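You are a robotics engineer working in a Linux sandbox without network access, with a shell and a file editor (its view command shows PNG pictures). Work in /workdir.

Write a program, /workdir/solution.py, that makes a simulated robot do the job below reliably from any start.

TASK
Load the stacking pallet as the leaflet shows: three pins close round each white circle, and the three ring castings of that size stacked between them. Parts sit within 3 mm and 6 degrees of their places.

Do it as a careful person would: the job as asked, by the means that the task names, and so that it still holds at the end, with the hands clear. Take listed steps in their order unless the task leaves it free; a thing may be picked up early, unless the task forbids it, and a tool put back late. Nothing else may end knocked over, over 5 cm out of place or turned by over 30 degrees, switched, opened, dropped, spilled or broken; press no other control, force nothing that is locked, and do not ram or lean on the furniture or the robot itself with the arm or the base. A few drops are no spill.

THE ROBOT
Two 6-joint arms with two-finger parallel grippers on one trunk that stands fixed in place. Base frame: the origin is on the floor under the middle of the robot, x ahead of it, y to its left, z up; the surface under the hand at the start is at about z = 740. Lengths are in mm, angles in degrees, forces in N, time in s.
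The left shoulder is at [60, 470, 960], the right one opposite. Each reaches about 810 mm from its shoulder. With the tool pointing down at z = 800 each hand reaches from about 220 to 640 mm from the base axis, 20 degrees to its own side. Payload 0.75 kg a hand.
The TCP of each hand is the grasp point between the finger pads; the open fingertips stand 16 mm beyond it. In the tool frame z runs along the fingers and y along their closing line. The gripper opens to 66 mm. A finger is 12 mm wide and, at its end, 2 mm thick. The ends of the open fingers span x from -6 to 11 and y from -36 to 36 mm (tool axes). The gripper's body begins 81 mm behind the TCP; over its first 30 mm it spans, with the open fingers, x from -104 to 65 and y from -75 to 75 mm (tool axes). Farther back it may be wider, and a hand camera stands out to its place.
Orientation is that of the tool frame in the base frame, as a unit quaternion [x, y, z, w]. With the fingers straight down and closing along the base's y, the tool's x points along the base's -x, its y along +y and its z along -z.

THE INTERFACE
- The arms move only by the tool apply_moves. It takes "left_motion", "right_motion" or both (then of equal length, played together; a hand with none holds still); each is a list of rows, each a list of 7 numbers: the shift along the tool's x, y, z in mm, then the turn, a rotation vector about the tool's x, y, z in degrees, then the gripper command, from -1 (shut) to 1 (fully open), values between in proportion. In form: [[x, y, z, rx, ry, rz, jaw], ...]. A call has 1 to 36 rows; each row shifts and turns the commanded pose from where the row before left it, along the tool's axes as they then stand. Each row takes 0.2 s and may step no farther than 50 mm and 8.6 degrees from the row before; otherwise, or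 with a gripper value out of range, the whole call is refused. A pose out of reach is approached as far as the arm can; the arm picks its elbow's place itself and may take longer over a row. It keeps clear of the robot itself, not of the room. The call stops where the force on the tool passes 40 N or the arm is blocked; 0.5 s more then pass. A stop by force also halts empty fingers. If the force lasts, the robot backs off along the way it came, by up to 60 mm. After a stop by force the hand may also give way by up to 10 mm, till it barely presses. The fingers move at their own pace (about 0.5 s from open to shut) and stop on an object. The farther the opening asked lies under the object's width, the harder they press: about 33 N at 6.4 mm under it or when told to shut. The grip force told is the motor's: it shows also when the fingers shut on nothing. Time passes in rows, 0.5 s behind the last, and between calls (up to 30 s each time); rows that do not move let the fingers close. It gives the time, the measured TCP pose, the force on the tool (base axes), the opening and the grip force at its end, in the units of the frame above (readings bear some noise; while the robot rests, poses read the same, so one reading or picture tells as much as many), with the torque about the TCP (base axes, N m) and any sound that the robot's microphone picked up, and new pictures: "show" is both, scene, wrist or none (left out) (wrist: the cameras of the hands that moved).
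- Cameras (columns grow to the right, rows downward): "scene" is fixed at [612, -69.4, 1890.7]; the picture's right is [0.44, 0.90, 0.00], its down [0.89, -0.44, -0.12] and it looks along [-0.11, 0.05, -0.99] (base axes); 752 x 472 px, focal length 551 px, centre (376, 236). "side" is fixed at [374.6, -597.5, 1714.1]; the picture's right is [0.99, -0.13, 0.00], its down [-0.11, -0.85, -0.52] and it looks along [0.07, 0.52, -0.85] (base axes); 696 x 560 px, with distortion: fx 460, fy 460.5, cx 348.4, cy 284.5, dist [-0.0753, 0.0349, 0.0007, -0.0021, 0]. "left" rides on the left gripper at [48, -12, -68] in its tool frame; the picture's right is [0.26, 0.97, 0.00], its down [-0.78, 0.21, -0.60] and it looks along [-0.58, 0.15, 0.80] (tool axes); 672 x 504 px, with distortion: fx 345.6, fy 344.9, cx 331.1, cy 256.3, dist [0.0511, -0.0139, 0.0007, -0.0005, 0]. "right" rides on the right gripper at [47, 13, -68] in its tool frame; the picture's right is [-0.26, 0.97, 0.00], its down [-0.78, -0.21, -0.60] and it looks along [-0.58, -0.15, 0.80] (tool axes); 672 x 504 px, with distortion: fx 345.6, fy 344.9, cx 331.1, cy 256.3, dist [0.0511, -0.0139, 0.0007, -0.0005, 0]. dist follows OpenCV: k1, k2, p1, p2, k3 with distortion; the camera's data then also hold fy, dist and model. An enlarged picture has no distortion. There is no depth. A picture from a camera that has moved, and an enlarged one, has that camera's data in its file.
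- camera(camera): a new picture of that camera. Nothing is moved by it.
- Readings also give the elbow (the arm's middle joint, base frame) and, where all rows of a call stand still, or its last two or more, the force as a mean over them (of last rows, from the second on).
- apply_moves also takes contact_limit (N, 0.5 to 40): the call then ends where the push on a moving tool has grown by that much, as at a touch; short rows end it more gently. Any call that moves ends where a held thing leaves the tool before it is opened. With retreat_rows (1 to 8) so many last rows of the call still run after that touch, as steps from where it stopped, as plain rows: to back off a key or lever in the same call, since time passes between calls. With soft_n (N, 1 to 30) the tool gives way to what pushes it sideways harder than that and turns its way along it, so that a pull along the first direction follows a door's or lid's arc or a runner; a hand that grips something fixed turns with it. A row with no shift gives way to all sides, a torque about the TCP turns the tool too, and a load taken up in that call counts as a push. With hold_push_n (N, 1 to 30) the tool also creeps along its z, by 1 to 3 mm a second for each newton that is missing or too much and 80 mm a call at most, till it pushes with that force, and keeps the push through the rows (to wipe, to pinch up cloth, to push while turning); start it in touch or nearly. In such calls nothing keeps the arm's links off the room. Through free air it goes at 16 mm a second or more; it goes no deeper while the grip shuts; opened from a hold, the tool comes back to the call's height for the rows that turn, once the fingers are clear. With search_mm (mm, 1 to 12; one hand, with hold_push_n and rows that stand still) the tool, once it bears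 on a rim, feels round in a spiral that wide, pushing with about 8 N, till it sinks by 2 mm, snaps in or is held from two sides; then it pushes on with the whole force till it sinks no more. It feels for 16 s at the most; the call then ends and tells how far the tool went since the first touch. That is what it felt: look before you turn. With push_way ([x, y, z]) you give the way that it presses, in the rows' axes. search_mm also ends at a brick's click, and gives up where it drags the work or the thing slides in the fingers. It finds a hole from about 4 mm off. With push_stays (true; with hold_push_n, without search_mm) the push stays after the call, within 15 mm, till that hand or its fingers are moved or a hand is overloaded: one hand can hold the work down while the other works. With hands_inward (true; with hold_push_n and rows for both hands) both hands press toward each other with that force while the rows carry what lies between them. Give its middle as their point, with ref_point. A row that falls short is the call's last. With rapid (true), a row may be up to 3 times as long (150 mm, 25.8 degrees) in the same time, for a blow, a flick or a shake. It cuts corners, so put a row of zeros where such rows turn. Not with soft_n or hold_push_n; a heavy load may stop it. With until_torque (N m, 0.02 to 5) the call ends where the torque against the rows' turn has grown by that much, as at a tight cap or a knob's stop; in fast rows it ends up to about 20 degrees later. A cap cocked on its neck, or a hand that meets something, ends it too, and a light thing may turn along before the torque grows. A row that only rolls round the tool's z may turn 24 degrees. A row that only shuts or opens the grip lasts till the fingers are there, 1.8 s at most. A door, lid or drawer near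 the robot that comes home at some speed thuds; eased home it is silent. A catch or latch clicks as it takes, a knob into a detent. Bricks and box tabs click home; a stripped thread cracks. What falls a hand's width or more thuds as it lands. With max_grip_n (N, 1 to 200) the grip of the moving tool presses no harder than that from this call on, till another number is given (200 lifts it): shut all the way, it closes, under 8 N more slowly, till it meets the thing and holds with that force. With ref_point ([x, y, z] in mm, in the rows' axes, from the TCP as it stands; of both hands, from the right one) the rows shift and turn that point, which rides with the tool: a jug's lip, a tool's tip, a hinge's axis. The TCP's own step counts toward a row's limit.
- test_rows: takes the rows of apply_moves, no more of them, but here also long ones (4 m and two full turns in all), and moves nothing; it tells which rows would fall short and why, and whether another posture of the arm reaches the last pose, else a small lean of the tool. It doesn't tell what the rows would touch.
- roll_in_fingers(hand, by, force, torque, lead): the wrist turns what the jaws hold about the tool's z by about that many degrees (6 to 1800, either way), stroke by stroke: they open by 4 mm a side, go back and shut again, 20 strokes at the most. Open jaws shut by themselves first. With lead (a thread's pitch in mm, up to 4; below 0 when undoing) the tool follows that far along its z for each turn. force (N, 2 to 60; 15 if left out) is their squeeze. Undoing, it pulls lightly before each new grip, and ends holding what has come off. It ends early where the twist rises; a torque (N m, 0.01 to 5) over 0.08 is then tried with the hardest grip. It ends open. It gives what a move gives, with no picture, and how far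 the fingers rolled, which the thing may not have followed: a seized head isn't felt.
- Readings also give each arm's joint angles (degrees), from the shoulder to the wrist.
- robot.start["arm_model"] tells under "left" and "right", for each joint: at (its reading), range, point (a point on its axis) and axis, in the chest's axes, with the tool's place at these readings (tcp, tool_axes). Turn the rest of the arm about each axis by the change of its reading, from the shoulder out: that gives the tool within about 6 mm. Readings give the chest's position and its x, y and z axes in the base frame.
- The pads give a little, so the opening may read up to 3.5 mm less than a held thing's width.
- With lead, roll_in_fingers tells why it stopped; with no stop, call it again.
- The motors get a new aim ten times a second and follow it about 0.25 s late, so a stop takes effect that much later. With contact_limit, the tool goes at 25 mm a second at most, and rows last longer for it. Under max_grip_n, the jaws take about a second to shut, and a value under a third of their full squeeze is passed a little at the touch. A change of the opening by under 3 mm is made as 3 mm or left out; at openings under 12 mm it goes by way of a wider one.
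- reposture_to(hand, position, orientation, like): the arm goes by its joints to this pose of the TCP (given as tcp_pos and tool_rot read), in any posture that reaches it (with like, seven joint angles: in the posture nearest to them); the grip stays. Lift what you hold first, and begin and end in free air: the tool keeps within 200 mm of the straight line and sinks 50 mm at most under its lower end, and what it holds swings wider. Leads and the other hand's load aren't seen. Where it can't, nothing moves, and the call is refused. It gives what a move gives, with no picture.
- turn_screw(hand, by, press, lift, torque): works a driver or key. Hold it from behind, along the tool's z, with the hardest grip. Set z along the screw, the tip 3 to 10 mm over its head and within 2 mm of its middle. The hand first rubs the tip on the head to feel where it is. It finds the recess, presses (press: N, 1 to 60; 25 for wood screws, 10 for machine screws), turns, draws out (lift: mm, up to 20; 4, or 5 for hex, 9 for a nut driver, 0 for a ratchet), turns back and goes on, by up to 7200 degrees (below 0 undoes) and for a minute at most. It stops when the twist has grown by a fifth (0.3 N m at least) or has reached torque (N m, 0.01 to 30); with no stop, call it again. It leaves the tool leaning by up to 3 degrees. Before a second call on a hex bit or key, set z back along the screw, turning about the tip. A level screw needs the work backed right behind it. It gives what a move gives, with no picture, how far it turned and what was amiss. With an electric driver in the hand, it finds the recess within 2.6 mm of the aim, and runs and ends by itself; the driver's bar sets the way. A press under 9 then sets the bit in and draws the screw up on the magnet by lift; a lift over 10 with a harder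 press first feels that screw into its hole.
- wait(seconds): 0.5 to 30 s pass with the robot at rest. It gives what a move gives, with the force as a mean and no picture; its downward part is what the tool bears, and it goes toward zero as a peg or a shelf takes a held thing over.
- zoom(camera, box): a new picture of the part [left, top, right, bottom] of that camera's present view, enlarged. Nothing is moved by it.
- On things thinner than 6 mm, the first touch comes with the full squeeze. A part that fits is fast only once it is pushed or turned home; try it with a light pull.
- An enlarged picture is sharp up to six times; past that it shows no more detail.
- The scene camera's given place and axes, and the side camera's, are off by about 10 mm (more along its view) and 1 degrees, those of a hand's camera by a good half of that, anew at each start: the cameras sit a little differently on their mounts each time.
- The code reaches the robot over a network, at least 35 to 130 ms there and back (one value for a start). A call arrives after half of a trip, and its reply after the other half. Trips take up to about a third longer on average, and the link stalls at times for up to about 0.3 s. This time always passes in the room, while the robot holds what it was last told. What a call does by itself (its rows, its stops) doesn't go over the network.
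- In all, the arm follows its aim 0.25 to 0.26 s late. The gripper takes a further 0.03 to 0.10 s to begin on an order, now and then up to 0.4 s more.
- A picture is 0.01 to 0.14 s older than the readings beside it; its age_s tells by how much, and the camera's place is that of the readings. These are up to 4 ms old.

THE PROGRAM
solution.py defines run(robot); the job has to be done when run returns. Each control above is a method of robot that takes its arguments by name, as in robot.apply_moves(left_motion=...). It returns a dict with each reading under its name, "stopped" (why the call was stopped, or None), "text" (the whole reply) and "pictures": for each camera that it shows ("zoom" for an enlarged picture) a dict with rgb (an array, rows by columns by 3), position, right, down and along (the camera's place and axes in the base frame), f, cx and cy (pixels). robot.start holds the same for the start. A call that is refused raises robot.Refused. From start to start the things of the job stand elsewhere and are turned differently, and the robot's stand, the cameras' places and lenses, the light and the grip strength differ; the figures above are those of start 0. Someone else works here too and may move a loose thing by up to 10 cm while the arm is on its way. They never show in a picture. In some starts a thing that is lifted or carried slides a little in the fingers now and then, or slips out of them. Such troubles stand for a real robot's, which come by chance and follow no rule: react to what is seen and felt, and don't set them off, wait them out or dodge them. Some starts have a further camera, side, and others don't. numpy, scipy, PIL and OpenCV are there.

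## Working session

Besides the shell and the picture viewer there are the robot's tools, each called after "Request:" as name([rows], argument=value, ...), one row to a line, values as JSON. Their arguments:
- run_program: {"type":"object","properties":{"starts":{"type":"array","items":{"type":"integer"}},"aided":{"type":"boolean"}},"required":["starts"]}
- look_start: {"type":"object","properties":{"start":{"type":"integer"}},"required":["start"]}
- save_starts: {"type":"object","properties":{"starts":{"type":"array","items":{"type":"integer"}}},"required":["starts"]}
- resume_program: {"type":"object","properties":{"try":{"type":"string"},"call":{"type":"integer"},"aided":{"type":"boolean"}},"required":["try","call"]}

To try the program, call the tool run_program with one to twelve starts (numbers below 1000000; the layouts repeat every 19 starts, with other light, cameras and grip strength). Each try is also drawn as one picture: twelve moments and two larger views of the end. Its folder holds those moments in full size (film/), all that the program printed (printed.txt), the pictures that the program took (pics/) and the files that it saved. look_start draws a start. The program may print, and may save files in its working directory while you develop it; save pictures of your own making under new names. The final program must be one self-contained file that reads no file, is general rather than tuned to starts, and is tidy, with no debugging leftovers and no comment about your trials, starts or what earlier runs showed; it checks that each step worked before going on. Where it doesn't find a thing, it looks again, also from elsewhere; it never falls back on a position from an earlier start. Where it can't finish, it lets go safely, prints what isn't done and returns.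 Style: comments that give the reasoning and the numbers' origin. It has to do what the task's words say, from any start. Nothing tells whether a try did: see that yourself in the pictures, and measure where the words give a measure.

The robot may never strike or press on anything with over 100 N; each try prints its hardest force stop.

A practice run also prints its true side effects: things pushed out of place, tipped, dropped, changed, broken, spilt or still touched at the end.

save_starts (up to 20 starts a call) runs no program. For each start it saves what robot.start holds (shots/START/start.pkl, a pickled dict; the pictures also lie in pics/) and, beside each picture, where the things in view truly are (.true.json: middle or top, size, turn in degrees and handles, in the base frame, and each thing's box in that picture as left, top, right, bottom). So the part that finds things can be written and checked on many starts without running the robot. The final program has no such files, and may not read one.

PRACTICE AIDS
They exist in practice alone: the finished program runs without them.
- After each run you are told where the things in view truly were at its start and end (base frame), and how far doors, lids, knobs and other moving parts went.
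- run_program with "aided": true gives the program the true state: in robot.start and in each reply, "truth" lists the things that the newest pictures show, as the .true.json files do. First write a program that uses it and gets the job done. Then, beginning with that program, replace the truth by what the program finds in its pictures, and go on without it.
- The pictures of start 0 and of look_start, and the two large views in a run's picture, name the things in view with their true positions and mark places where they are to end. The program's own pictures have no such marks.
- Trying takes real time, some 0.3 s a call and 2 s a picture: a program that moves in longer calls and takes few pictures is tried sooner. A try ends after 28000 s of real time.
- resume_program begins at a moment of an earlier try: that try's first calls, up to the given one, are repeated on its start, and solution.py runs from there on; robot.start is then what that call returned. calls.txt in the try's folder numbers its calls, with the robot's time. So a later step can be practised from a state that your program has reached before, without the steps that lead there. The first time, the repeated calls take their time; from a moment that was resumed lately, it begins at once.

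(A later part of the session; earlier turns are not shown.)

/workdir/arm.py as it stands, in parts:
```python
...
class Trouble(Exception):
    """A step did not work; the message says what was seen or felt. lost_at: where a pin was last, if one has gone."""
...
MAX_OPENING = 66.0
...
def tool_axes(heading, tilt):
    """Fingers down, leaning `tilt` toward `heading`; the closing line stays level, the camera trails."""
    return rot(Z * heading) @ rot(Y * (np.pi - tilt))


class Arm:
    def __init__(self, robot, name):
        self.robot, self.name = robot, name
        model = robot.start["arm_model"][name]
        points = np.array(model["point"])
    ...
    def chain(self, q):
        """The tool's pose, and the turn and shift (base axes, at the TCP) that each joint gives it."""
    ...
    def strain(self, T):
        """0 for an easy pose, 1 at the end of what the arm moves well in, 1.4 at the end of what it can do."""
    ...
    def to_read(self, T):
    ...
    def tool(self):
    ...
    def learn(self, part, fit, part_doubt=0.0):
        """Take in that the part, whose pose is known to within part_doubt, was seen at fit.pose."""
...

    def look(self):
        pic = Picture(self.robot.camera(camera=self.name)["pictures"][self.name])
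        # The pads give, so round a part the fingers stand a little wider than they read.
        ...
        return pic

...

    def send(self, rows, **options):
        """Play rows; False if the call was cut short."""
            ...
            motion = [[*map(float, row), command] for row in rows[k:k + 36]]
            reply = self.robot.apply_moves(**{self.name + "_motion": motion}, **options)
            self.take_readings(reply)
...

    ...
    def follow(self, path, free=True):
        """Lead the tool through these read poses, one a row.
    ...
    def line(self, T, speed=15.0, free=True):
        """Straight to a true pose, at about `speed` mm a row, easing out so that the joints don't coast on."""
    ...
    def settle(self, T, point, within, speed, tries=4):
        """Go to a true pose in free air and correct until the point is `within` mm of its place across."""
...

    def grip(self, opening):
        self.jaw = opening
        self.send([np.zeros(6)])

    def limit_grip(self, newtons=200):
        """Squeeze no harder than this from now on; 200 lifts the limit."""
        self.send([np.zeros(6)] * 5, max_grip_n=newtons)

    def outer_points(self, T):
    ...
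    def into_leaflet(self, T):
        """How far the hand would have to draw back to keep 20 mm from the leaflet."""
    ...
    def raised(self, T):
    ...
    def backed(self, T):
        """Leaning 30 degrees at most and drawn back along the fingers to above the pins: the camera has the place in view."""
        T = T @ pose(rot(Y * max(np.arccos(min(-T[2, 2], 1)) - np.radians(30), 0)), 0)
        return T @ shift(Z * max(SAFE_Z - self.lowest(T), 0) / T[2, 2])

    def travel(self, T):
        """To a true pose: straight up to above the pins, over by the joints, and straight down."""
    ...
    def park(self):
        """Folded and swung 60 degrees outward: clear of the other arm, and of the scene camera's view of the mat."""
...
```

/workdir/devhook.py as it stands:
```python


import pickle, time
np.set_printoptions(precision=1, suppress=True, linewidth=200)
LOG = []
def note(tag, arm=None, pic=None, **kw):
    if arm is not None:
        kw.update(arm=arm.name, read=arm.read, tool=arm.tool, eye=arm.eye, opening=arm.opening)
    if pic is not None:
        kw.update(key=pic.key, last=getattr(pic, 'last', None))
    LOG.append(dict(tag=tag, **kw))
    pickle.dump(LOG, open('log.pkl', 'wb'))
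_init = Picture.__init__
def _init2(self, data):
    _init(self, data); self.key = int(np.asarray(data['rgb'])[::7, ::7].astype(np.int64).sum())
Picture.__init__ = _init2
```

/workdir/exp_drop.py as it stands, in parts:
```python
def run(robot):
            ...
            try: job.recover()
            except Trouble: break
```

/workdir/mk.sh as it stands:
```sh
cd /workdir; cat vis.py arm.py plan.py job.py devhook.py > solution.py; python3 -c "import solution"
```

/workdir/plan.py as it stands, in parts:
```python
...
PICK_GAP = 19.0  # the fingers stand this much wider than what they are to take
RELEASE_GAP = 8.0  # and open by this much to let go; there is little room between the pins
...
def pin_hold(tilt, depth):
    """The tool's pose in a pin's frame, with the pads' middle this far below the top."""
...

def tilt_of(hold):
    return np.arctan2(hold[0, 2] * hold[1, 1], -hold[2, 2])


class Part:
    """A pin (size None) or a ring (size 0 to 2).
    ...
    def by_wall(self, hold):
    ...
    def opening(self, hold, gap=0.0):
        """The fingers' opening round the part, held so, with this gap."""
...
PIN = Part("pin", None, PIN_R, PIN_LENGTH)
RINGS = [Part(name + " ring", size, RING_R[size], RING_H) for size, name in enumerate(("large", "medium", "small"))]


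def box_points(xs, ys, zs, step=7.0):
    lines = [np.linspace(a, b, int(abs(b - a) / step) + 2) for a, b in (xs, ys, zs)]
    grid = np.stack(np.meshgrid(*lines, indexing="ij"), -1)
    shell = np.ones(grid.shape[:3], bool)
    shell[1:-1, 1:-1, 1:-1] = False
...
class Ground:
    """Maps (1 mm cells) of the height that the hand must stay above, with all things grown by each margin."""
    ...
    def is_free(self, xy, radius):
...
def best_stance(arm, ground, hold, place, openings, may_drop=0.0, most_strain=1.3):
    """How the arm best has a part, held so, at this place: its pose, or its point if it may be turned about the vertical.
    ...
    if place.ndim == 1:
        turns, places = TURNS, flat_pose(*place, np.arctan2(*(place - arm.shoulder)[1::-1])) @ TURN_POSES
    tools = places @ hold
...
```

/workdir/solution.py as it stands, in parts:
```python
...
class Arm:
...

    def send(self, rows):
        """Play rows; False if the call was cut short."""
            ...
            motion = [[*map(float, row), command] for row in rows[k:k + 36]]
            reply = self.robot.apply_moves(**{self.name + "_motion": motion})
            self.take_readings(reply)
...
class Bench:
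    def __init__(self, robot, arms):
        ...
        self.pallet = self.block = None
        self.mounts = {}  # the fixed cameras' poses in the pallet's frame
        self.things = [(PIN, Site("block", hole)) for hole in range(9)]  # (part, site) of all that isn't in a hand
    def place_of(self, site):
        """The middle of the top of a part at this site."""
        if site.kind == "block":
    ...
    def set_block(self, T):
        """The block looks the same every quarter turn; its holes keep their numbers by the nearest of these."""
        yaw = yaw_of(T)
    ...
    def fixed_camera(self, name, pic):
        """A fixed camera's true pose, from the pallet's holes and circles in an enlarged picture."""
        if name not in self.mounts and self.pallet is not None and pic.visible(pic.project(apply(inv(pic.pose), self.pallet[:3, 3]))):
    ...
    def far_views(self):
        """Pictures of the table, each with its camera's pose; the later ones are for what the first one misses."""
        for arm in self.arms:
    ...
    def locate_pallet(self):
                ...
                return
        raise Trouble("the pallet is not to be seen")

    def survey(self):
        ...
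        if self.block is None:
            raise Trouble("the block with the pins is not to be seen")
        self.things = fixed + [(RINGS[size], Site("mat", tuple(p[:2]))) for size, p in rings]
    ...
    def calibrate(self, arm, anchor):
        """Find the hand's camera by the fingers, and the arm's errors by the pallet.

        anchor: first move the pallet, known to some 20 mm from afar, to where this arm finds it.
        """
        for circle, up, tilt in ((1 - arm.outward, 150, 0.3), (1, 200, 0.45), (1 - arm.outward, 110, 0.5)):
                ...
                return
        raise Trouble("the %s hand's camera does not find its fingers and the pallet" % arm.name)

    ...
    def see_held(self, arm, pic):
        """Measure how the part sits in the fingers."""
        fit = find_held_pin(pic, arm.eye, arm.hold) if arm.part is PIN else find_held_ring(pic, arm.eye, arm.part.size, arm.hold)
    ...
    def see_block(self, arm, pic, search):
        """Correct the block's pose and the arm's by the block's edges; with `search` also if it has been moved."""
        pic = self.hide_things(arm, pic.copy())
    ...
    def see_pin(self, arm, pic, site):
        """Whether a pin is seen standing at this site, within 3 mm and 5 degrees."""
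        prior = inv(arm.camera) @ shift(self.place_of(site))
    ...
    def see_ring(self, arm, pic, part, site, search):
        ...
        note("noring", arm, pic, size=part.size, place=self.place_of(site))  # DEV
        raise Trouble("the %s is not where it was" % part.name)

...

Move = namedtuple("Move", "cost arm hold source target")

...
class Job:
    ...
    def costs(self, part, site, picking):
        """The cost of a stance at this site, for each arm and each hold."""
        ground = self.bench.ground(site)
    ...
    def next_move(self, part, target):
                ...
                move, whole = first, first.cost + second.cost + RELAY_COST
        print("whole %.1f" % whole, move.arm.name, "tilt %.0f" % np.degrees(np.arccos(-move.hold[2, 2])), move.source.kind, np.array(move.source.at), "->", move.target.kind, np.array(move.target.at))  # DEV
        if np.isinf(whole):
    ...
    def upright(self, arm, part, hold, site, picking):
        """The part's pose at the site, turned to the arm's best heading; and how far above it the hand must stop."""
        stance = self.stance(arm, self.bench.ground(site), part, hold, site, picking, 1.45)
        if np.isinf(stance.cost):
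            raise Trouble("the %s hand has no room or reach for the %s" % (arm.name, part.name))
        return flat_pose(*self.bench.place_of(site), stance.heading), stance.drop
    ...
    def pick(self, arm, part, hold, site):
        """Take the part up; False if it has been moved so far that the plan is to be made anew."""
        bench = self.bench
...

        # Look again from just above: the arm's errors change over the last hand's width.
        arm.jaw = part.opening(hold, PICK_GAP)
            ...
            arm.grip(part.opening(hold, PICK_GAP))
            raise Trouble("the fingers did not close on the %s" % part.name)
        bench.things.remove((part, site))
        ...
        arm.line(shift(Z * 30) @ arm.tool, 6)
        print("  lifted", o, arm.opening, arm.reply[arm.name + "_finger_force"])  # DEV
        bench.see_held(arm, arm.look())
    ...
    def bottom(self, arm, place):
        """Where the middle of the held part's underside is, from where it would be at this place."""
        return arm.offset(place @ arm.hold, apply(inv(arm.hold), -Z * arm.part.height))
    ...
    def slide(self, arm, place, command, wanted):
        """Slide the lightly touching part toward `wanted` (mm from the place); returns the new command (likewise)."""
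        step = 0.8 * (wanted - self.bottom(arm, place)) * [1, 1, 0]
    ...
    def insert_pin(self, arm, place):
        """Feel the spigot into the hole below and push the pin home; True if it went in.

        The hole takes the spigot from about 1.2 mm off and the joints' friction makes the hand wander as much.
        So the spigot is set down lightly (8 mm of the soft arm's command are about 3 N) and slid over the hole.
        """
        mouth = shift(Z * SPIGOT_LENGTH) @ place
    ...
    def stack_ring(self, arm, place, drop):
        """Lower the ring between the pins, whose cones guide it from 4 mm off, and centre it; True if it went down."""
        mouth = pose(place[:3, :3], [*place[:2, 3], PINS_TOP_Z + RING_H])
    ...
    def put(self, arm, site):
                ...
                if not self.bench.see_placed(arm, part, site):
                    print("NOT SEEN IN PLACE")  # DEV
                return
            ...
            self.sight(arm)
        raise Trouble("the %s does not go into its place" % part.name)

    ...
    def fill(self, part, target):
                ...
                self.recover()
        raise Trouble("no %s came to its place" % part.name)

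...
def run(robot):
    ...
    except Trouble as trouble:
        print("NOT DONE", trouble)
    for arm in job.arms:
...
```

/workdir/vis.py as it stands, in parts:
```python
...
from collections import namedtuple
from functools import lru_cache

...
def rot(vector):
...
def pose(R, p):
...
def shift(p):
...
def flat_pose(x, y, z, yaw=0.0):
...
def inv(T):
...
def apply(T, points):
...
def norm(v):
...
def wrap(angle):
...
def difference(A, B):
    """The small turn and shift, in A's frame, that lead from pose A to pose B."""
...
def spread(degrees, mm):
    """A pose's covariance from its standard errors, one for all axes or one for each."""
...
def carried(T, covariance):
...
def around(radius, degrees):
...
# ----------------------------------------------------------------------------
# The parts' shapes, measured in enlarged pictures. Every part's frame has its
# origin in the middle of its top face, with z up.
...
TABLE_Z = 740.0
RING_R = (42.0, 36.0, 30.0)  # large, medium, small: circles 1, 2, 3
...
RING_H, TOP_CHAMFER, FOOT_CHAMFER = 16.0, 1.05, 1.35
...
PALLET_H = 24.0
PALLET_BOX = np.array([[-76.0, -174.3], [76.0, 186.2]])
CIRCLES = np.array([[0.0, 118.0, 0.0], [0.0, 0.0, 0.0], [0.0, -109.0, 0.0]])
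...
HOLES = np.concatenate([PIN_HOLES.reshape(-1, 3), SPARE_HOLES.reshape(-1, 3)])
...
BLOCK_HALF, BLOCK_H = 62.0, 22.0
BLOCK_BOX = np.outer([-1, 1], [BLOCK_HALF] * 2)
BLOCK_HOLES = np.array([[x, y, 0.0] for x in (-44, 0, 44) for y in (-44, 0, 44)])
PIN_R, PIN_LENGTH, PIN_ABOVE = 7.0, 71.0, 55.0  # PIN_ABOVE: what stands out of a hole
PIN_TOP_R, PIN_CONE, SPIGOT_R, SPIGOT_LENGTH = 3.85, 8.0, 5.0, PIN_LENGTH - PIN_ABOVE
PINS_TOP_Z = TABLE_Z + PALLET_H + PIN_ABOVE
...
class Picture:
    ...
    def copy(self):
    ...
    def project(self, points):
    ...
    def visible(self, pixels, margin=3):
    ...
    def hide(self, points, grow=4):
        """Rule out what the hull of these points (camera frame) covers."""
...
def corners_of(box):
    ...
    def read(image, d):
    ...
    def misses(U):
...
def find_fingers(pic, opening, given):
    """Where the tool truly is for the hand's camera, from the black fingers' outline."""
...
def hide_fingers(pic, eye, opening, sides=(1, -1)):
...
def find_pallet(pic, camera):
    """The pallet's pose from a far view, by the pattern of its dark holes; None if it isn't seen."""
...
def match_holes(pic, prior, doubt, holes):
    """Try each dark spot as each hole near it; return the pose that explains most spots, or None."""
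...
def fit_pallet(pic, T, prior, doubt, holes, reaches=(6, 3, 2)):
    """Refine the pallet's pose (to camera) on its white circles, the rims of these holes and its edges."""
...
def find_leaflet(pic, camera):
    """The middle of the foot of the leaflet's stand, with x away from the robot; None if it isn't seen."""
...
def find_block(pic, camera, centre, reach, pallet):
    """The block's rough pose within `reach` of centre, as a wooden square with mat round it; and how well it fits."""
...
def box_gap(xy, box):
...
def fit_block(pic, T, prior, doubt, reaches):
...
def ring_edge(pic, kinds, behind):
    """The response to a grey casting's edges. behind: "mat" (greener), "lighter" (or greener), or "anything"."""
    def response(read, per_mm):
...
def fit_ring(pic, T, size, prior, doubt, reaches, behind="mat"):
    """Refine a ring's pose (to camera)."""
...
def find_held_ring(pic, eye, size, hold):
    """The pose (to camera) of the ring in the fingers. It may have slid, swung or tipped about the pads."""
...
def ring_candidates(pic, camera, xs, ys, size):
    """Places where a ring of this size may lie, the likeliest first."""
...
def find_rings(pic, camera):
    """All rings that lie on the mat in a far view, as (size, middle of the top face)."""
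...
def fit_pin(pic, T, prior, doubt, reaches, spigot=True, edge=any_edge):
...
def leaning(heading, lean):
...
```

View /workdir/start0/pics/000_scene.png

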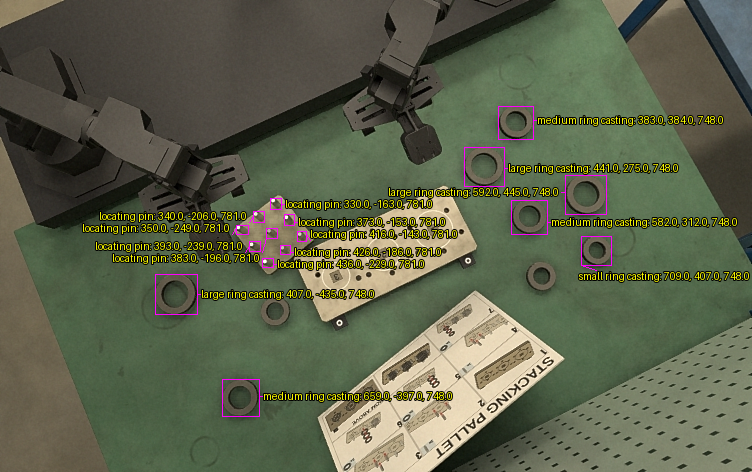

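```bash
cd /workdir && cp job.py old/job_v1.py && python3 - <<'EOF'
import re
a=open('arm.py').read()
a=a.replace('''    return rot(Z * heading) @ rot(Y * (np.pi - tilt))

''','''    return rot(Z * heading) @ rot(Y * (np.pi - tilt))


def tilt_of(tool):
    return np.arctan2(-tool[2, 0], -tool[2, 2])

''',1)
a=a.replace('''        T = T @ pose(rot(Y * max(np.arccos(min(-T[2, 2], 1)) - np.radians(30), 0)), 0)
''','''        T = T @ pose(rot(Y * (tilt_of(T) - np.clip(tilt_of(T), -np.pi / 6, np.pi / 6))), 0)
''')
a=a.replace('''    def grip(self, opening):
        self.jaw = opening
        self.send([np.zeros(6)])

    def limit_grip(self, newtons=200):
        """Squeeze no harder than this from now on; 200 lifts the limit."""
        self.send([np.zeros(6)] * 5, max_grip_n=newtons)
''','''    def touch_down(self, T):
        """Lower the tool to a true pose, and on until it rests on something: trailing by 5 mm, it presses with about 2 N."""
        for depth in (6, 10, 14, 18):
            self.line(shift(-Z * depth) @ T, 4, free=False)
            print("  touch", depth, self.offset(T, GRIP_POINT))  # DEV
            if self.offset(T, GRIP_POINT)[2] + depth > 5:
                break

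    def grip(self, opening):
        self.jaw = opening
        self.send([np.zeros(6)])
''')
a=a.replace('''    def send(self, rows, **options):''','''    def send(self, rows):''').replace('''motion}, **options)''','''motion})''')
a=a.replace('''    def look(self):
''','''    def bearing(self, point):
        return np.arctan2(*(point - self.shoulder)[1::-1])

    def look(self):
''')
open('arm.py','w').write(a)
p=open('plan.py').read()
p=p.replace('''def tilt_of(hold):
    return np.arctan2(hold[0, 2] * hold[1, 1], -hold[2, 2])


''','')
p=p.replace("np.arctan2(*(place - arm.shoulder)[1::-1])","arm.bearing(place)")
p=p.replace('''RINGS = [Part(name + " ring", size, RING_R[size], RING_H) for size, name in enumerate(("large", "medium", "small"))]
''','''RINGS = [Part(name + " ring", size, RING_R[size], RING_H) for size, name in enumerate(("large", "medium", "small"))]

# A pin that lies is taken from above, so at about 90 degrees to its axis, with the hand's camera over its spigot
# (angles above 0) or over its top. The nearer to its top and to 45 degrees, the easier it is to stand it up.
LYING_HOLDS = [(pin_hold(np.radians(side * angle), depth), 0.0) for side in (1, -1)
               for depth, angles in ((20, range(42, 133, 6)), (33, range(54, 133, 12)), (46, range(54, 133, 12))) for angle in angles]
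''')
open('plan.py','w').write(p)
EOF
cat > job.py <<'EOF'


# ----------------------------------------------------------------------------
# The bench: what stands where, kept up to date from pictures.
# ----------------------------------------------------------------------------

# A place where a part is or is to be. Its kind, and what `at` then holds:
#   "block", "pallet": the hole's number      "free": the middle of the top (a ring, or a pin on its spigot)
#   "stack": circle and level                 "lying": the middle of a pin's top, its heading and its lean
Site = namedtuple("Site", "kind at")

HOLE_SITES = [Site("pallet", k) for k in range(len(HOLES))] + [Site("block", k) for k in range(len(BLOCK_HOLES))]

# The leaflet's order: the pins round circles 1, 2 and 3, then the large, medium and small rings.
STEPS = [(PIN, site) for site in HOLE_SITES[:9]]
STEPS += [(ring, Site("stack", (ring.size, level))) for ring in RINGS for level in range(3)]

PIN_MIDDLE = -Z * PIN_LENGTH / 2


def yaw_of(T):
    return np.arctan2(T[1, 0], T[0, 0])


def lying_site(middle, heading, lean=np.pi / 2):
    return Site("lying", (*(middle - apply(leaning(heading, lean), PIN_MIDDLE)), heading, lean))


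class Bench:
    def __init__(self, robot, arms):
        self.robot, self.arms = robot, arms
        self.pallet = self.block = None
        self.mounts = {}  # the fixed cameras' poses in the pallet's frame
        self.things = [(PIN, site) for site in HOLE_SITES if site.kind == "block"]  # (part, site) of all that isn't in a hand
        self.lost = []  # where the pins that aren't accounted for were last

    def place_of(self, site):
        """The middle of the top of a part at this site."""
        if site.kind == "block":
            return apply(self.block, BLOCK_HOLES[site.at] + Z * PIN_ABOVE)
        if site.kind == "pallet":
            return apply(self.pallet, HOLES[site.at] + Z * PIN_ABOVE)
        if site.kind == "stack":
            return apply(self.pallet, CIRCLES[site.at[0]] + Z * RING_H * (site.at[1] + 1))
        return np.array(site.at[:3])

    def pose_of(self, site):
        return shift(self.place_of(site)) @ (leaning(*site.at[3:]) if site.kind == "lying" else np.eye(4))

    def empty_holes(self):
        return [site for site in HOLE_SITES if (PIN, site) not in self.things]

    def floor(self, point):
        """The height of the pallet, the block or the mat under this point."""
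        for T, box in ((self.pallet, PALLET_BOX), (self.block, BLOCK_BOX)):
            if box_gap(apply(inv(T), point)[:2], box) == 0:
                return T[2, 3]
        return TABLE_Z

    def ground(self, without=None):
        pins, rings = [], []
        for part, site in self.things:
            if site == without:
                continue
            if site.kind == "lying":
                pins += list(apply(self.pose_of(site), np.outer(np.arange(4, PIN_LENGTH, 7), -Z)) + Z * PIN_R)
            elif part is PIN:
                pins.append(self.place_of(site))
            else:
                rings.append((part, self.place_of(site)))
        clamps = [apply(self.pallet, corners_of([[60, y - 16], [106, y + 16]]) + Z * 14) for y in (-143, 154)]
        robot_plate = corners_of([[0, -800], [185, 800]]) + Z * (TABLE_Z + 80)
        return Ground([apply(self.pallet, corners_of(PALLET_BOX)), apply(self.block, corners_of(BLOCK_BOX)), robot_plate, *clamps], pins, rings)

    def set_block(self, T):
        """The block looks the same every quarter turn; its holes keep their numbers by the nearest of these."""
        yaw = yaw_of(T)
        if self.block is not None:
            yaw = yaw_of(self.block) + wrap(4 * (yaw - yaw_of(self.block))) / 4
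        self.block = flat_pose(*T[:2, 3], TABLE_Z + BLOCK_H, yaw)

    def lose(self, site, message):
        """Strike off the pin at this site; the Trouble returned sets off the search for it."""
        self.things.remove((PIN, site))
        return Trouble(message, apply(self.pose_of(site), PIN_MIDDLE))

    def clear_for(self, arm):
        for other in self.arms:
            if other is not arm:
                other.park()

    def hide_things(self, pic, camera, but=None, nearer=False):
        """A copy of the picture without what the parts cover, save the one at this site (nearer: only pins before it)."""
        pic = pic.copy()
        reach = norm(self.place_of(but)[:2] - camera[:2, 3]) if nearer else np.inf
        for part, site in self.things:
            if site != but and not (nearer and part is not PIN) and norm(self.place_of(site)[:2] - camera[:2, 3]) - 2 * PIN_R < reach:
                for piece in part.pieces:
                    pic.hide(apply(inv(camera) @ self.pose_of(site), piece * [1, 1, PIN_ABOVE / PIN_LENGTH if site in HOLE_SITES else 1]))
        return pic

    # -- From afar

    def zoom(self, name, pic, camera, point, half):
        """An enlarged picture that shows `half` mm round a point; None if that is out of view."""
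        p = apply(inv(camera), point)
        uv, w = pic.project(p), half * pic.f[0] / p[2]
        if not pic.visible(uv, -w / 2):
            return None
        box = np.r_[np.maximum(uv - w, 0), np.minimum(uv + w, pic.size)].astype(int).tolist()
        return Picture(self.robot.zoom(camera=name, box=box)["pictures"]["zoom"])

    def fixed_camera(self, name, pic):
        """A fixed camera's true pose, from the pallet's holes and circles in an enlarged picture."""
        near = None if name in self.mounts or self.pallet is None else self.zoom(name, pic, pic.pose, self.pallet[:3, 3], 210)
        if near is not None:
            prior = inv(near.pose) @ self.pallet
            T = match_holes(near, prior, spread(2, 20), HOLES)
            if T is not None:
                fit = fit_pallet(near, T, prior, carried(inv(prior), spread(1.5, 25)), HOLES)
                print("  camera", name, fit.hits, round(fit.share, 2))  # DEV
                if fit.hits > 100:
                    self.mounts[name] = inv(fit.pose)
        return self.pallet @ self.mounts[name] if name in self.mounts else pic.pose

    def fixed_views(self):
        """The fixed cameras' names, pictures and poses, with both arms out of the way."""
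        for name in ("scene", "side"):
            if name in self.robot.start["pictures"]:
                self.clear_for(None)
                pic = Picture(self.robot.camera(camera=name)["pictures"][name])
                note("far", None, pic, camera=self.fixed_camera(name, pic), P=self.pallet)  # DEV
                yield name, pic, self.fixed_camera(name, pic)

    def far_views(self):
        """Pictures of the table, each with its camera's pose; the later ones are for what the first one misses."""
        for _, pic, camera in self.fixed_views():
            yield pic, camera
        for arm in self.arms:
            self.clear_for(arm)
            for bearing in -arm.outward * np.array([0, 25, 50]):
                place = arm.shoulder * [1, 1, 0] + around(420, bearing) + Z * (TABLE_Z + 300)
                arm.travel(pose(tool_axes(np.radians(bearing), 0.6), place))
                yield arm.look(), arm.camera

    def locate_pallet(self):
        for pic, camera in self.far_views():
            self.pallet = find_pallet(pic, camera)
            if self.pallet is not None:
                return
        raise Trouble("the pallet is not to be seen")

    def survey(self):
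        """Find the block and the loose rings anew, looking on until all are accounted for."""
        others = [(part, site) for part, site in self.things if part is PIN or site.kind == "stack"]
        stacked = [part.size for part, _ in others if part is not PIN]
        rings, block_seen = [], False
        for pic, camera in self.far_views():
            if self.arms[0].leaflet is None:
                self.arms[0].leaflet = self.arms[1].leaflet = find_leaflet(pic, camera)
            if not block_seen:
                block, score = find_block(pic, camera, [450, 0], 450, self.pallet)
                block_seen = score > 0.6
                if block_seen:
                    self.set_block(block)
            rings += [(size, p) for size, p in find_rings(pic, camera) if all(norm(p - q) > 50 for _, q in rings)]
            print("  survey", round(score, 2), [(size, *p[:2].round().tolist()) for size, p in rings])  # DEV
            if block_seen and np.bincount(stacked + [size for size, _ in rings], minlength=3).min() >= 3:
                break
        if self.block is None:
            raise Trouble("the block with the pins is not to be seen")
        self.things = others + [(RINGS[size], Site("free", (*p[:2], TABLE_Z + RING_H))) for size, p in rings]

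    # -- By the hands' cameras

    def calibrate(self, arm, anchor):
        """Find the hand's camera by the fingers, and the arm's errors by the pallet.

        anchor: first move the pallet, known to some 20 mm from afar, to where this arm finds it.
        """
        self.clear_for(arm)
        for circle, up, tilt in ((1 - arm.outward, 150, 0.3), (1, 200, 0.45), (1 - arm.outward, 110, 0.5)):
            centre = CIRCLES[int(circle)]
            place = apply(self.pallet, centre)
            heading = arm.bearing(place)
            arm.travel(pose(tool_axes(heading, tilt), place + Z * up - rot(Z * heading) @ X * 60))
            pic = Picture(self.robot.camera(camera=arm.name)["pictures"][arm.name])
            fingers = find_fingers(pic, arm.opening, arm.eye)
            if fingers.share < 0.6:
                continue
            arm.eye = fingers.pose
            hide_fingers(pic, arm.eye, arm.opening)
            prior, doubt = inv(arm.camera) @ self.pallet, spread(3, 25)
            T = match_holes(pic, prior, doubt, HOLES)
            fit = None if T is None else fit_pallet(pic, T, prior, doubt, HOLES)
            print("first", arm.name, round(fingers.share, 2), fit and (fit.hits, round(fit.share, 2)))  # DEV
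            note("first", arm, pic, P=self.pallet)  # DEV
            if fit is not None and fit.share > 0.6 and fit.hits > 120:
                if anchor:
                    self.pallet = shift((apply(arm.camera @ fit.pose, centre) - place) * [1, 1, 0]) @ self.pallet
                arm.doubt(self.pallet)
                arm.learn(self.pallet, fit)
                return
        raise Trouble("the %s hand's camera does not find its fingers and the pallet" % arm.name)

    def near_views(self, point, turns):
        """Pictures of a place by the hand that gets there most easily, turned so far from the arm's heading; each with its arm."""
        for turn in np.radians(turns):
            views = [(arm, arm.backed(flat_pose(*point, arm.bearing(point) + turn) @ pin_hold(tilt, 26)))
                     for arm in self.arms for tilt in (0.0, 0.25, 0.5)]
            strains = [arm.strain(arm.to_read(T)) + arm.into_leaflet(T) for arm, T in views]
            if min(strains) < 1.3:
                arm, T = views[np.argmin(strains)]
                self.clear_for(arm)
                arm.jaw = MAX_OPENING
                arm.travel(T)
                pic = arm.look()
                self.see_holder(arm, pic, point)
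                yield arm, pic

    def see_held(self, arm, pic):
        """Measure how the part sits in the fingers."""
        fit = find_held_pin(pic, arm.eye, arm.hold) if arm.part is PIN else find_held_ring(pic, arm.eye, arm.part.size, arm.hold)
        d = difference(arm.eye @ inv(arm.hold), fit.pose)  # DEV
        print("  held", fit.hits, round(fit.share, 2), np.degrees(d[:2]), d[3:], "SLID" * int(norm(d[3:]) > 4))  # DEV
        note("held", arm, pic, hold=arm.hold, part=arm.part.name, fit=fit.pose, truth=TRUTH[0])  # DEV
        if fit.share > 0.6:
            arm.hold = inv(fit.pose) @ arm.eye

    def see_pallet(self, arm, pic):
        """Correct the arm's pose by the pallet; False if that isn't seen."""
        pic = self.hide_things(pic, arm.camera)
        for piece in arm.part.pieces if arm.part is not None else []:
            pic.hide(apply(arm.eye @ inv(arm.hold), piece))
        holes = HOLES[[site.at for site in self.empty_holes() if site.kind == "pallet"]]
        prior, doubt = inv(arm.camera) @ self.pallet, 4 * arm.doubt(self.pallet)
        T = match_holes(pic, prior, doubt, holes)
        fit = fit_pallet(pic, prior if T is None else T, prior, doubt, holes, (14, 7, 3, 2) if T is None else (6, 3, 2))
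        seen = fit.share > 0.55 and fit.hits > 25
        before = arm.tool  # DEV
        if seen:
            arm.learn(self.pallet, fit)
        d = difference(before, arm.tool)  # DEV
        print("  pallet", T is not None, fit.hits, round(fit.share, 2), np.degrees(d[:3]), d[3:])  # DEV
        note("pallet", arm, pic, P=self.pallet, hold=arm.hold, part=arm.part and arm.part.name, free=np.packbits(pic.free), prior=prior, doubt=doubt, holes=holes)  # DEV
        return seen

    def see_block(self, arm, pic, search):
        """Correct the block's pose and the arm's by the block's edges; with `search` also if it has been moved."""
        pic = self.hide_things(pic, arm.camera)
        top = corners_of(PALLET_BOX)
        pic.hide(apply(inv(arm.camera) @ self.pallet, np.vstack([top, top - Z * PALLET_H])), 8)
        loose = spread(np.array([0.05, 0.05, 2 if search else 0.3]), np.array([5, 5, 0.2]) if search else np.array([0.5, 0.5, 0.2]))
        guess = self.block
        for _ in range(1 + search):
            prior = inv(arm.camera) @ guess
            fit = fit_block(pic, prior, prior, 4 * arm.doubt(guess) + loose, (24, 12, 5, 2.5) if search else (10, 5, 2.5))
            note("block", arm, pic, B=guess)  # DEV
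            print("  block", fit.hits, round(fit.share, 2), end=" ")  # DEV
            if fit.share > 0.75 and fit.hits > (35 if search else 15):
                arm.learn(guess, fit, loose)
                old = self.block  # DEV
                self.set_block(arm.camera @ fit.pose)
                d = difference(old, self.block)  # DEV
                print(np.degrees(d[2:3]), d[3:5])  # DEV
                return True
            guess = find_block(pic, arm.camera, self.block[:3, 3], 40, self.pallet)[0]
        return False

    def see_holder(self, arm, pic, point):
        """Correct the arm's pose by the pallet and the block, where they are near this point."""
        if box_gap(apply(inv(self.pallet), point)[:2], PALLET_BOX) < 60:
            self.see_pallet(arm, pic)
        if box_gap(apply(inv(self.block), point)[:2], BLOCK_BOX) < 30:
            self.see_block(arm, pic, True)

    def see_pin(self, arm, pic, site):
        """Whether a pin is seen standing in this hole, within 3 mm and 5 degrees."""
        prior = inv(arm.camera) @ self.pose_of(site)
        pic = self.hide_things(pic, arm.camera, site, nearer=True)
        fit = fit_pin(pic, prior, prior, spread(np.array([1, 1, 0.1]), np.array([1, 1, 3])), (8, 5, 2.5), False)
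        d = difference(prior, fit.pose)
        print("  pin", fit.hits, round(fit.share, 2), np.degrees(d[:2]), d[3:])  # DEV
        note("pin", arm, pic, place=self.place_of(site))  # DEV
        return fit.share > 0.5 and norm(d[3:5]) < 3 and abs(d[5]) < 4.5 and norm(d[:2]) < np.radians(5)

    def see_ring(self, arm, pic, part, site, search):
        """Find a loose ring again, with `search` up to 150 mm from its site; returns its new site, or None."""
        pic = self.hide_things(pic, arm.camera, site)
        place = self.pose_of(site)
        loose = spread(0.05, np.array([6, 6, 0.2]) if search else np.array([1, 1, 0.2]))
        doubt = 4 * arm.doubt(place) + loose
        guesses = [place]
        if search:
            guesses = ring_candidates(pic, arm.camera, *(np.arange(c - 190, c + 190, 2.0) for c in site.at[:2]), part.size) + guesses
        for guess in sorted(guesses, key=lambda guess: norm((guess - place)[:3, 3]) + 15 * (guess is place)):
            prior = inv(arm.camera) @ guess
            fit = fit_ring(pic, prior, part.size, prior, doubt, (16, 8, 4, 2.5))
            if fit.share > 0.6 and fit.hits > 30:
                arm.learn(guess, fit, loose)
                d = difference(place, arm.camera @ fit.pose)  # DEV
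                print("  ring", fit.hits, round(fit.share, 2), np.degrees(d[:2]), d[3:])  # DEV
                note("ring", arm, pic, size=part.size, place=(arm.camera @ fit.pose)[:3, 3])  # DEV
                return Site("free", (*(arm.camera @ fit.pose)[:2, 3], guess[2, 3]))
            print("  no ring", fit.hits, round(fit.share, 2))  # DEV
        note("noring", arm, pic, size=part.size, place=self.place_of(site))  # DEV
        return None

    def see_source(self, arm, part, site, search):
        """Find the part that is to be picked up; returns its site. search: it is not yet known to within 3 mm."""
        pic = arm.look()
        if site in HOLE_SITES:
            holder_seen = self.see_block(arm, pic, search) if site.kind == "block" else self.see_pallet(arm, pic)
            if search and not holder_seen:
                raise Trouble("the %s is not where it was" % site.kind)
            seen = site if search or self.see_pin(arm, pic, site) else None
        else:
            seen = self.see_loose_pin(arm, pic, site, search) if part is PIN else self.see_ring(arm, pic, part, site, search)
        if seen is None:
            message = "the %s is not where it was" % part.name
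            raise self.lose(site, message) if part is PIN else Trouble(message)
        self.things[self.things.index((part, site))] = (part, seen)
        return seen

    def see_stacked(self, arm, pic, part, site):
        """Whether a ring is seen at this site between the pins, within 3 mm and 5 degrees."""
        prior = inv(arm.camera) @ self.pose_of(site)
        pic = self.hide_things(pic, arm.camera, site, nearer=True)
        fit = fit_ring(pic, prior, part.size, prior, spread(np.array([2, 2, 0.1]), 1.5), (8, 5, 3, 2), "anything")
        d = difference(prior, fit.pose)
        print("  placed", fit.hits, round(fit.share, 2), np.degrees(d[:2]), d[3:])  # DEV
        note("placed", arm, pic, part=part.name, place=self.place_of(site), P=self.pallet, free=np.packbits(pic.free))  # DEV
        return fit.share > 0.4 and norm(d[3:]) < 3 and norm(d[:2]) < np.radians(5)

    def see_placed(self, arm, part, site):
        """Whether the part is at its site on the pallet, as seen from where the hand is, or else from other sides."""
        pic = arm.look()
        self.see_pallet(arm, pic)
        views = chain([(arm, pic)], self.near_views(self.place_of(site), (0, 40)))
        return any(self.see_pin(*view, site) if part is PIN else self.see_stacked(*view, part, site) for view in views)

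    # -- Pins that have fallen: they end in a hole, standing on their spigot, or lying.

    def grounded(self, point, camera, height):
        """A picture tells a pin's distance only to 4 mm: slide its point along the line of sight to this height over the floor."""
        sight = point - camera[:3, 3]
        return point + sight * (self.floor(point) + height - point[2]) / sight[2]

    def standing_site(self, top, camera):
        sunk = self.grounded(top, camera, PIN_ABOVE)
        for site in self.empty_holes():
            if norm(self.place_of(site) - sunk) < 5 and top[2] < sunk[2] + SPIGOT_LENGTH / 2:
                return site
        return Site("free", tuple(self.grounded(top, camera, PIN_LENGTH)))

    def fallen_site(self, T, camera):
        middle, heading, lean = apply(T, PIN_MIDDLE), np.arctan2(T[1, 2], T[0, 2]), np.arccos(T[2, 2])
        # With an end on the lowest edge about, a ring's, it leans by 13 degrees at least.
        if abs(lean - np.pi / 2) < np.radians(9) and abs(middle[2] - self.floor(middle) - PIN_R) < 11:
            return lying_site(self.grounded(middle, camera, PIN_R), heading)
        return lying_site(middle, heading, lean)

    def see_loose_pin(self, arm, pic, site, search):
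        """Find a pin again that is in no hole; returns its new site, or None."""
        pic = self.hide_things(pic, arm.camera, site, nearer=True)
        prior = inv(arm.camera) @ self.pose_of(site)
        if site.kind == "free":
            fit = search_pin(pic, prior, [1, 1, 0.1], [6, 6, 3] if search else [2.5, 2.5, 3], False)
        elif search:
            end_over_end = shift(2 * PIN_MIDDLE) @ pose(rot(X * np.pi), 0)
            fit = max((search_pin(pic, T, [5, 12, 0.1], [5, 7, 6], True) for T in (prior, prior @ end_over_end)), key=lambda fit: fit.hits)
        else:
            fit = search_pin(pic, prior, [2, 3, 0.1], [3, 3, 3], True)
        T = arm.camera @ fit.pose
        print("  loose", site.kind, fit.hits, round(fit.share, 2), T[:3, 3], T[:3, 3] - self.place_of(site), "lean %.0f" % np.degrees(np.arccos(T[2, 2])))  # DEV
        note("loose", arm, pic, site=tuple(site), fit=fit.pose, search=search, P=self.pallet, B=self.block, truth=TRUTH[0], free=np.packbits(pic.free))  # DEV
        if fit.share < 0.62 or fit.hits < 25:
            return None
        return self.fallen_site(T, arm.camera) if site.kind == "lying" else Site("free", tuple(self.grounded(T[:3, 3], arm.camera, PIN_LENGTH)))

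    def standing_guesses(self, points):
        """From afar a standing pin is only a speck, so a hand's camera looks for it, some 70 mm round each point."""
        for point in points:
            top = np.r_[point[:2], PINS_TOP_Z + 4]  # amid the heights that its top may have
            for arm, pic in self.near_views(top, (0, 50, -50)):
                pic = self.hide_things(pic, arm.camera)
                fits = [search_pin(pic, inv(arm.camera) @ shift(top + offset), [1, 1, 0.1], [20, 20, 9], False)
                        for offset in [0 * X, *around(45, range(0, 360, 60))]]
                fit = max(fits, key=lambda fit: fit.hits * fit.share)
                print("  standing?", fit.hits, round(fit.share, 2), (arm.camera @ fit.pose)[:3, 3])  # DEV
                note("standing", arm, pic, top=top, fit=fit.pose, truth=TRUTH[0], free=np.packbits(pic.free))  # DEV
                if fit.share > 0.66 and fit.hits > 25:
                    yield self.standing_site((arm.camera @ fit.pose)[:3, 3], arm.camera)

    def lying_guesses(self, points):
        """The fixed cameras show a lying pin in an enlarged picture of 160 mm round each point."""
        for name, pic, camera in self.fixed_views():
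            for point in points:
                self.clear_for(None)
                near = self.zoom(name, pic, camera, np.r_[point[:2], TABLE_Z], 160)
                if near is not None:
                    fits = find_lying_pins(self.hide_things(near, camera), camera, point, self.floor)
                    note("lying", None, near, camera=camera, point=point, truth=TRUTH[0], P=self.pallet, B=self.block)  # DEV
                    for fit in sorted(fits, key=lambda fit: -fit.hits)[:2]:
                        yield self.fallen_site(fit.pose, camera)

    def confirmed(self, guess):
        """The site of the pin that a hand's camera, looking from another side, finds at this guess; or None."""
        for arm, pic in self.near_views(apply(self.pose_of(guess), -Z * 20 * (guess.kind == "lying")), (25, -25)):
            site = (guess if self.see_pin(arm, pic, guess) else None) if guess in HOLE_SITES else self.see_loose_pin(arm, pic, guess, True)
            if site is not None:
                middles = [apply(self.pose_of(other), PIN_MIDDLE) for part, other in self.things if part is PIN]
                return site if all(norm(apply(self.pose_of(site), PIN_MIDDLE) - middle) > 2 * PIN_R - 2 for middle in middles) else None
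        return None

    def find_lost_pins(self):
        """Look where they were last, then all over the table: a pin that lies may roll far."""
        table = [np.array([x, y, TABLE_Z]) for x in range(300, 900, 220) for y in range(-550, 551, 220)]
        table.sort(key=lambda point: norm(point - self.lost[-1]))
        holders = [self.block[:3, 3], *apply(self.pallet, CIRCLES)]
        for guess in chain(self.lying_guesses(list(self.lost)), self.standing_guesses(list(self.lost)),
                           self.lying_guesses(table), self.standing_guesses(holders)):
            site = self.confirmed(guess)
            print("GUESS", guess.kind, np.array(guess.at), "->", site and (site.kind, np.array(site.at)))  # DEV
            if site is not None:
                self.things.append((PIN, site))
                self.lost = sorted(self.lost, key=lambda point: norm(point - self.place_of(site)))[1:]
                if not self.lost:
                    return


# ----------------------------------------------------------------------------
# The job
# ----------------------------------------------------------------------------

Move = namedtuple("Move", "cost arm hold source target")

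RELAY_COST = 2.0  # of setting a part down on the way for the other hand or another hold, in a stance's terms
ATTEMPTS = 14  # moves for one step; a fallen pin takes up to four


class Job:
    def __init__(self, robot):
        self.arms = [Arm(robot, "left"), Arm(robot, "right")]
        self.bench = Bench(robot, self.arms)
        self.failed = []  # the moves that went wrong in this step, so that others are preferred
        self.most_strain = 1.3

    # -- Planning

    def lying_pose(self, site, hold):
        """A lying pin's pose, rolled so that this hold comes from above."""
        return self.bench.pose_of(site) @ flat_pose(0, 0, 0, np.pi * (tilt_of(hold) < 0))

    def gap(self, site, picking):
        return RELEASE_GAP if site.kind in ("pallet", "stack") and not picking else PICK_GAP

    def stance(self, arm, ground, part, hold, site, picking, most_strain):
        openings = (part.opening(hold), part.opening(hold, self.gap(site, picking)))
        may_drop = 0.0 if picking or part is PIN else 20.0 if site.kind == "stack" else 5.0
        place = self.lying_pose(site, hold) if site.kind == "lying" else self.bench.place_of(site)
        return best_stance(arm, ground, hold, place, openings, may_drop, most_strain)

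    def costs(self, part, holds, site, picking):
        """The cost of a stance at this site, for each arm and each hold."""
        ground = self.bench.ground(site)
        return np.array([[self.stance(arm, ground, part, hold, site, picking, self.most_strain).cost for hold, _ in holds] for arm in self.arms])

    def spots(self, radius, near, count):
        """So many places on the mat with this much room, the nearest to a point first, well within an arm's reach."""
        ground, found = self.bench.ground(), []
        grid = [np.array([x, y, TABLE_Z]) for x in range(280, 660, 25) for y in range(-500, 501, 25)]
        for spot in sorted(grid, key=lambda spot: norm(spot - near)):
            in_reach = any(380 < norm((spot - arm.shoulder)[:2]) < 640 for arm in self.arms)
            if len(found) < count and in_reach and all(norm(spot - other) > 60 for other in found) and ground.is_free(spot[:2], radius):
                found.append(spot)
        return found

    def rests(self, part):
        """Where a part can wait between the arms: a pin in a spare hole, a ring on the mat in front of the pallet."""
        if part is PIN:
            return [site for site in self.bench.empty_holes() if site.kind == "pallet" and (PIN, site) not in STEPS]
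        return [Site("free", tuple(spot + Z * RING_H)) for spot in self.spots(part.radius + 10, apply(self.bench.pallet, -X * 150), 8)]

    def mat_rests(self, near):
        """Where a pin can be stood on the mat, and where and which way it can be laid down."""
        spots = self.spots(50, near, 8)
        return ([Site("free", tuple(spot + Z * PIN_LENGTH)) for spot in spots],
                [lying_site(spot + Z * PIN_R, heading) for spot in spots[:4] for heading in np.radians(np.arange(0, 360, 45))])

    def route(self, part, holds, sources, targets, rests):
        """The first move on the easiest way from any source to any target, straight or by one of the rests, with the whole way's cost."""
        own = np.array([cost for _, cost in holds])

        def cheapest(taking, putting):
            moves = [Move(np.inf, None, None, None, None)]
            for (source, first), (target, second) in product(taking.items(), putting.items()):
                cost = first + second + own
                for failed in self.failed:
                    if norm(self.bench.place_of(failed.source) - self.bench.place_of(source)) < 20:
                        cost[self.arms.index(failed.arm)] += [norm(failed.hold - hold)[:3].sum() < 5 for hold, _ in holds]
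                arm, hold = np.unravel_index(cost.argmin(), cost.shape)
                moves.append(Move(cost[arm, hold], self.arms[arm], holds[hold][0], source, target))
            return min(moves, key=lambda move: move.cost)

        taking = {site: self.costs(part, holds, site, True) for site in sources}
        if all(np.isinf(cost).all() for cost in taking.values()):
            return cheapest({}, {})
        placing = {site: self.costs(part, holds, site, False) for site in targets}
        move = cheapest(taking, placing)
        for rest in rests if move.cost > RELAY_COST + 1 else []:
            there = {rest: self.costs(part, holds, rest, True)}
            first = cheapest(taking, there)
            whole = first.cost + RELAY_COST + cheapest(there, placing).cost
            if whole < move.cost:
                move = first._replace(cost=whole)
        return move

    def options(self, part, target):
        """Moves toward having such a part at the target: first to stand up what lies, then with what is on its way, then with the rest."""
        sites = [site for thing, site in self.bench.things if thing is part and (thing, site) not in STEPS]
        for site in sites:
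            if site.kind == "lying":
                yield self.route(PIN, LYING_HOLDS, [site], *self.mat_rests(self.bench.place_of(site)))
        for kind in ("free", "pallet", "block"):
            yield self.route(part, part.holds, [site for site in sites if site.kind == kind], [target], self.rests(part))

    def next_move(self, part, target):
        # Only if nothing else will do is an arm taken to the very end of its reach.
        for self.most_strain in (1.3, 1.38):
            for move in self.options(part, target):
                if np.isfinite(move.cost):
                    print("plan", part.name, target.at, "cost %.1f" % move.cost, move.arm.name, "tilt %.0f" % np.degrees(tilt_of(move.hold)), "depth %.0f" % -apply(move.hold, GRIP_POINT)[2], move.source.kind, np.array(move.source.at), "->", move.target.kind, np.array(move.target.at))  # DEV
                    return move
        raise Trouble("no %s is to be seen that a hand has room and reach to bring to its place" % part.name)

    def turned(self, arm, part, hold, site, picking):
        """The part's pose at the site, turned to the arm's best heading; and how far above it the hand must stop."""
        stance = self.stance(arm, self.bench.ground(site), part, hold, site, picking, 1.45)
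        if np.isinf(stance.cost):
            raise Trouble("the %s hand has no room or reach for the %s" % (arm.name, part.name))
        return stance.place, stance.drop

    # -- Handling

    def pick(self, arm, part, hold, site):
        """Take the part up; False if it has been moved so far that the plan is to be made anew."""
        bench = self.bench
        bench.clear_for(arm)
        arm.jaw = MAX_OPENING
        place = self.turned(arm, part, hold, site, True)[0]
        view = arm.backed(place @ hold)
        if site.kind == "block":
            # The camera looks ahead: it has the whole block in view from 70 mm before its middle.
            view[:2, 3] = bench.block[:2, 3] - 70 * place[:2, 0]
        arm.travel(view)
        site = bench.see_source(arm, part, site, True)
        if norm(bench.place_of(site) - place[:3, 3]) > 30:
            return False

        # Look again from just above: the arm's errors change over the last hand's width.
        arm.jaw = part.opening(hold, PICK_GAP)
        place = self.turned(arm, part, hold, site, True)[0]
        arm.travel(shift(Z * (34 if part is PIN else 26)) @ place @ hold)
        site = bench.see_source(arm, part, site, False)
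        place = self.lying_pose(site, hold) if site.kind == "lying" else pose(place[:3, :3], bench.place_of(site))
        # The arm's height is unsure by 3 mm, so for what lies flat the fingertips go down until they rest lightly beside it.
        if site.kind == "lying" and site.at[4] == np.pi / 2:
            arm.settle(shift(Z * 7) @ place @ hold, GRIP_POINT, 1.5, 8, 3)
            arm.touch_down(place @ hold)
        elif part is PIN:
            arm.settle(place @ hold, GRIP_POINT, 1.0, 8)
        else:
            # With only 3 mm to spare on either side, fingers that span the ring come in along their length.
            arm.settle(shift(Z * 7) @ place @ hold if part.by_wall(hold) else place @ hold @ shift(-Z * 18), GRIP_POINT, 1.5, 8, 3)
            arm.line(shift(-Z * 3) @ place @ hold, 4, free=False)
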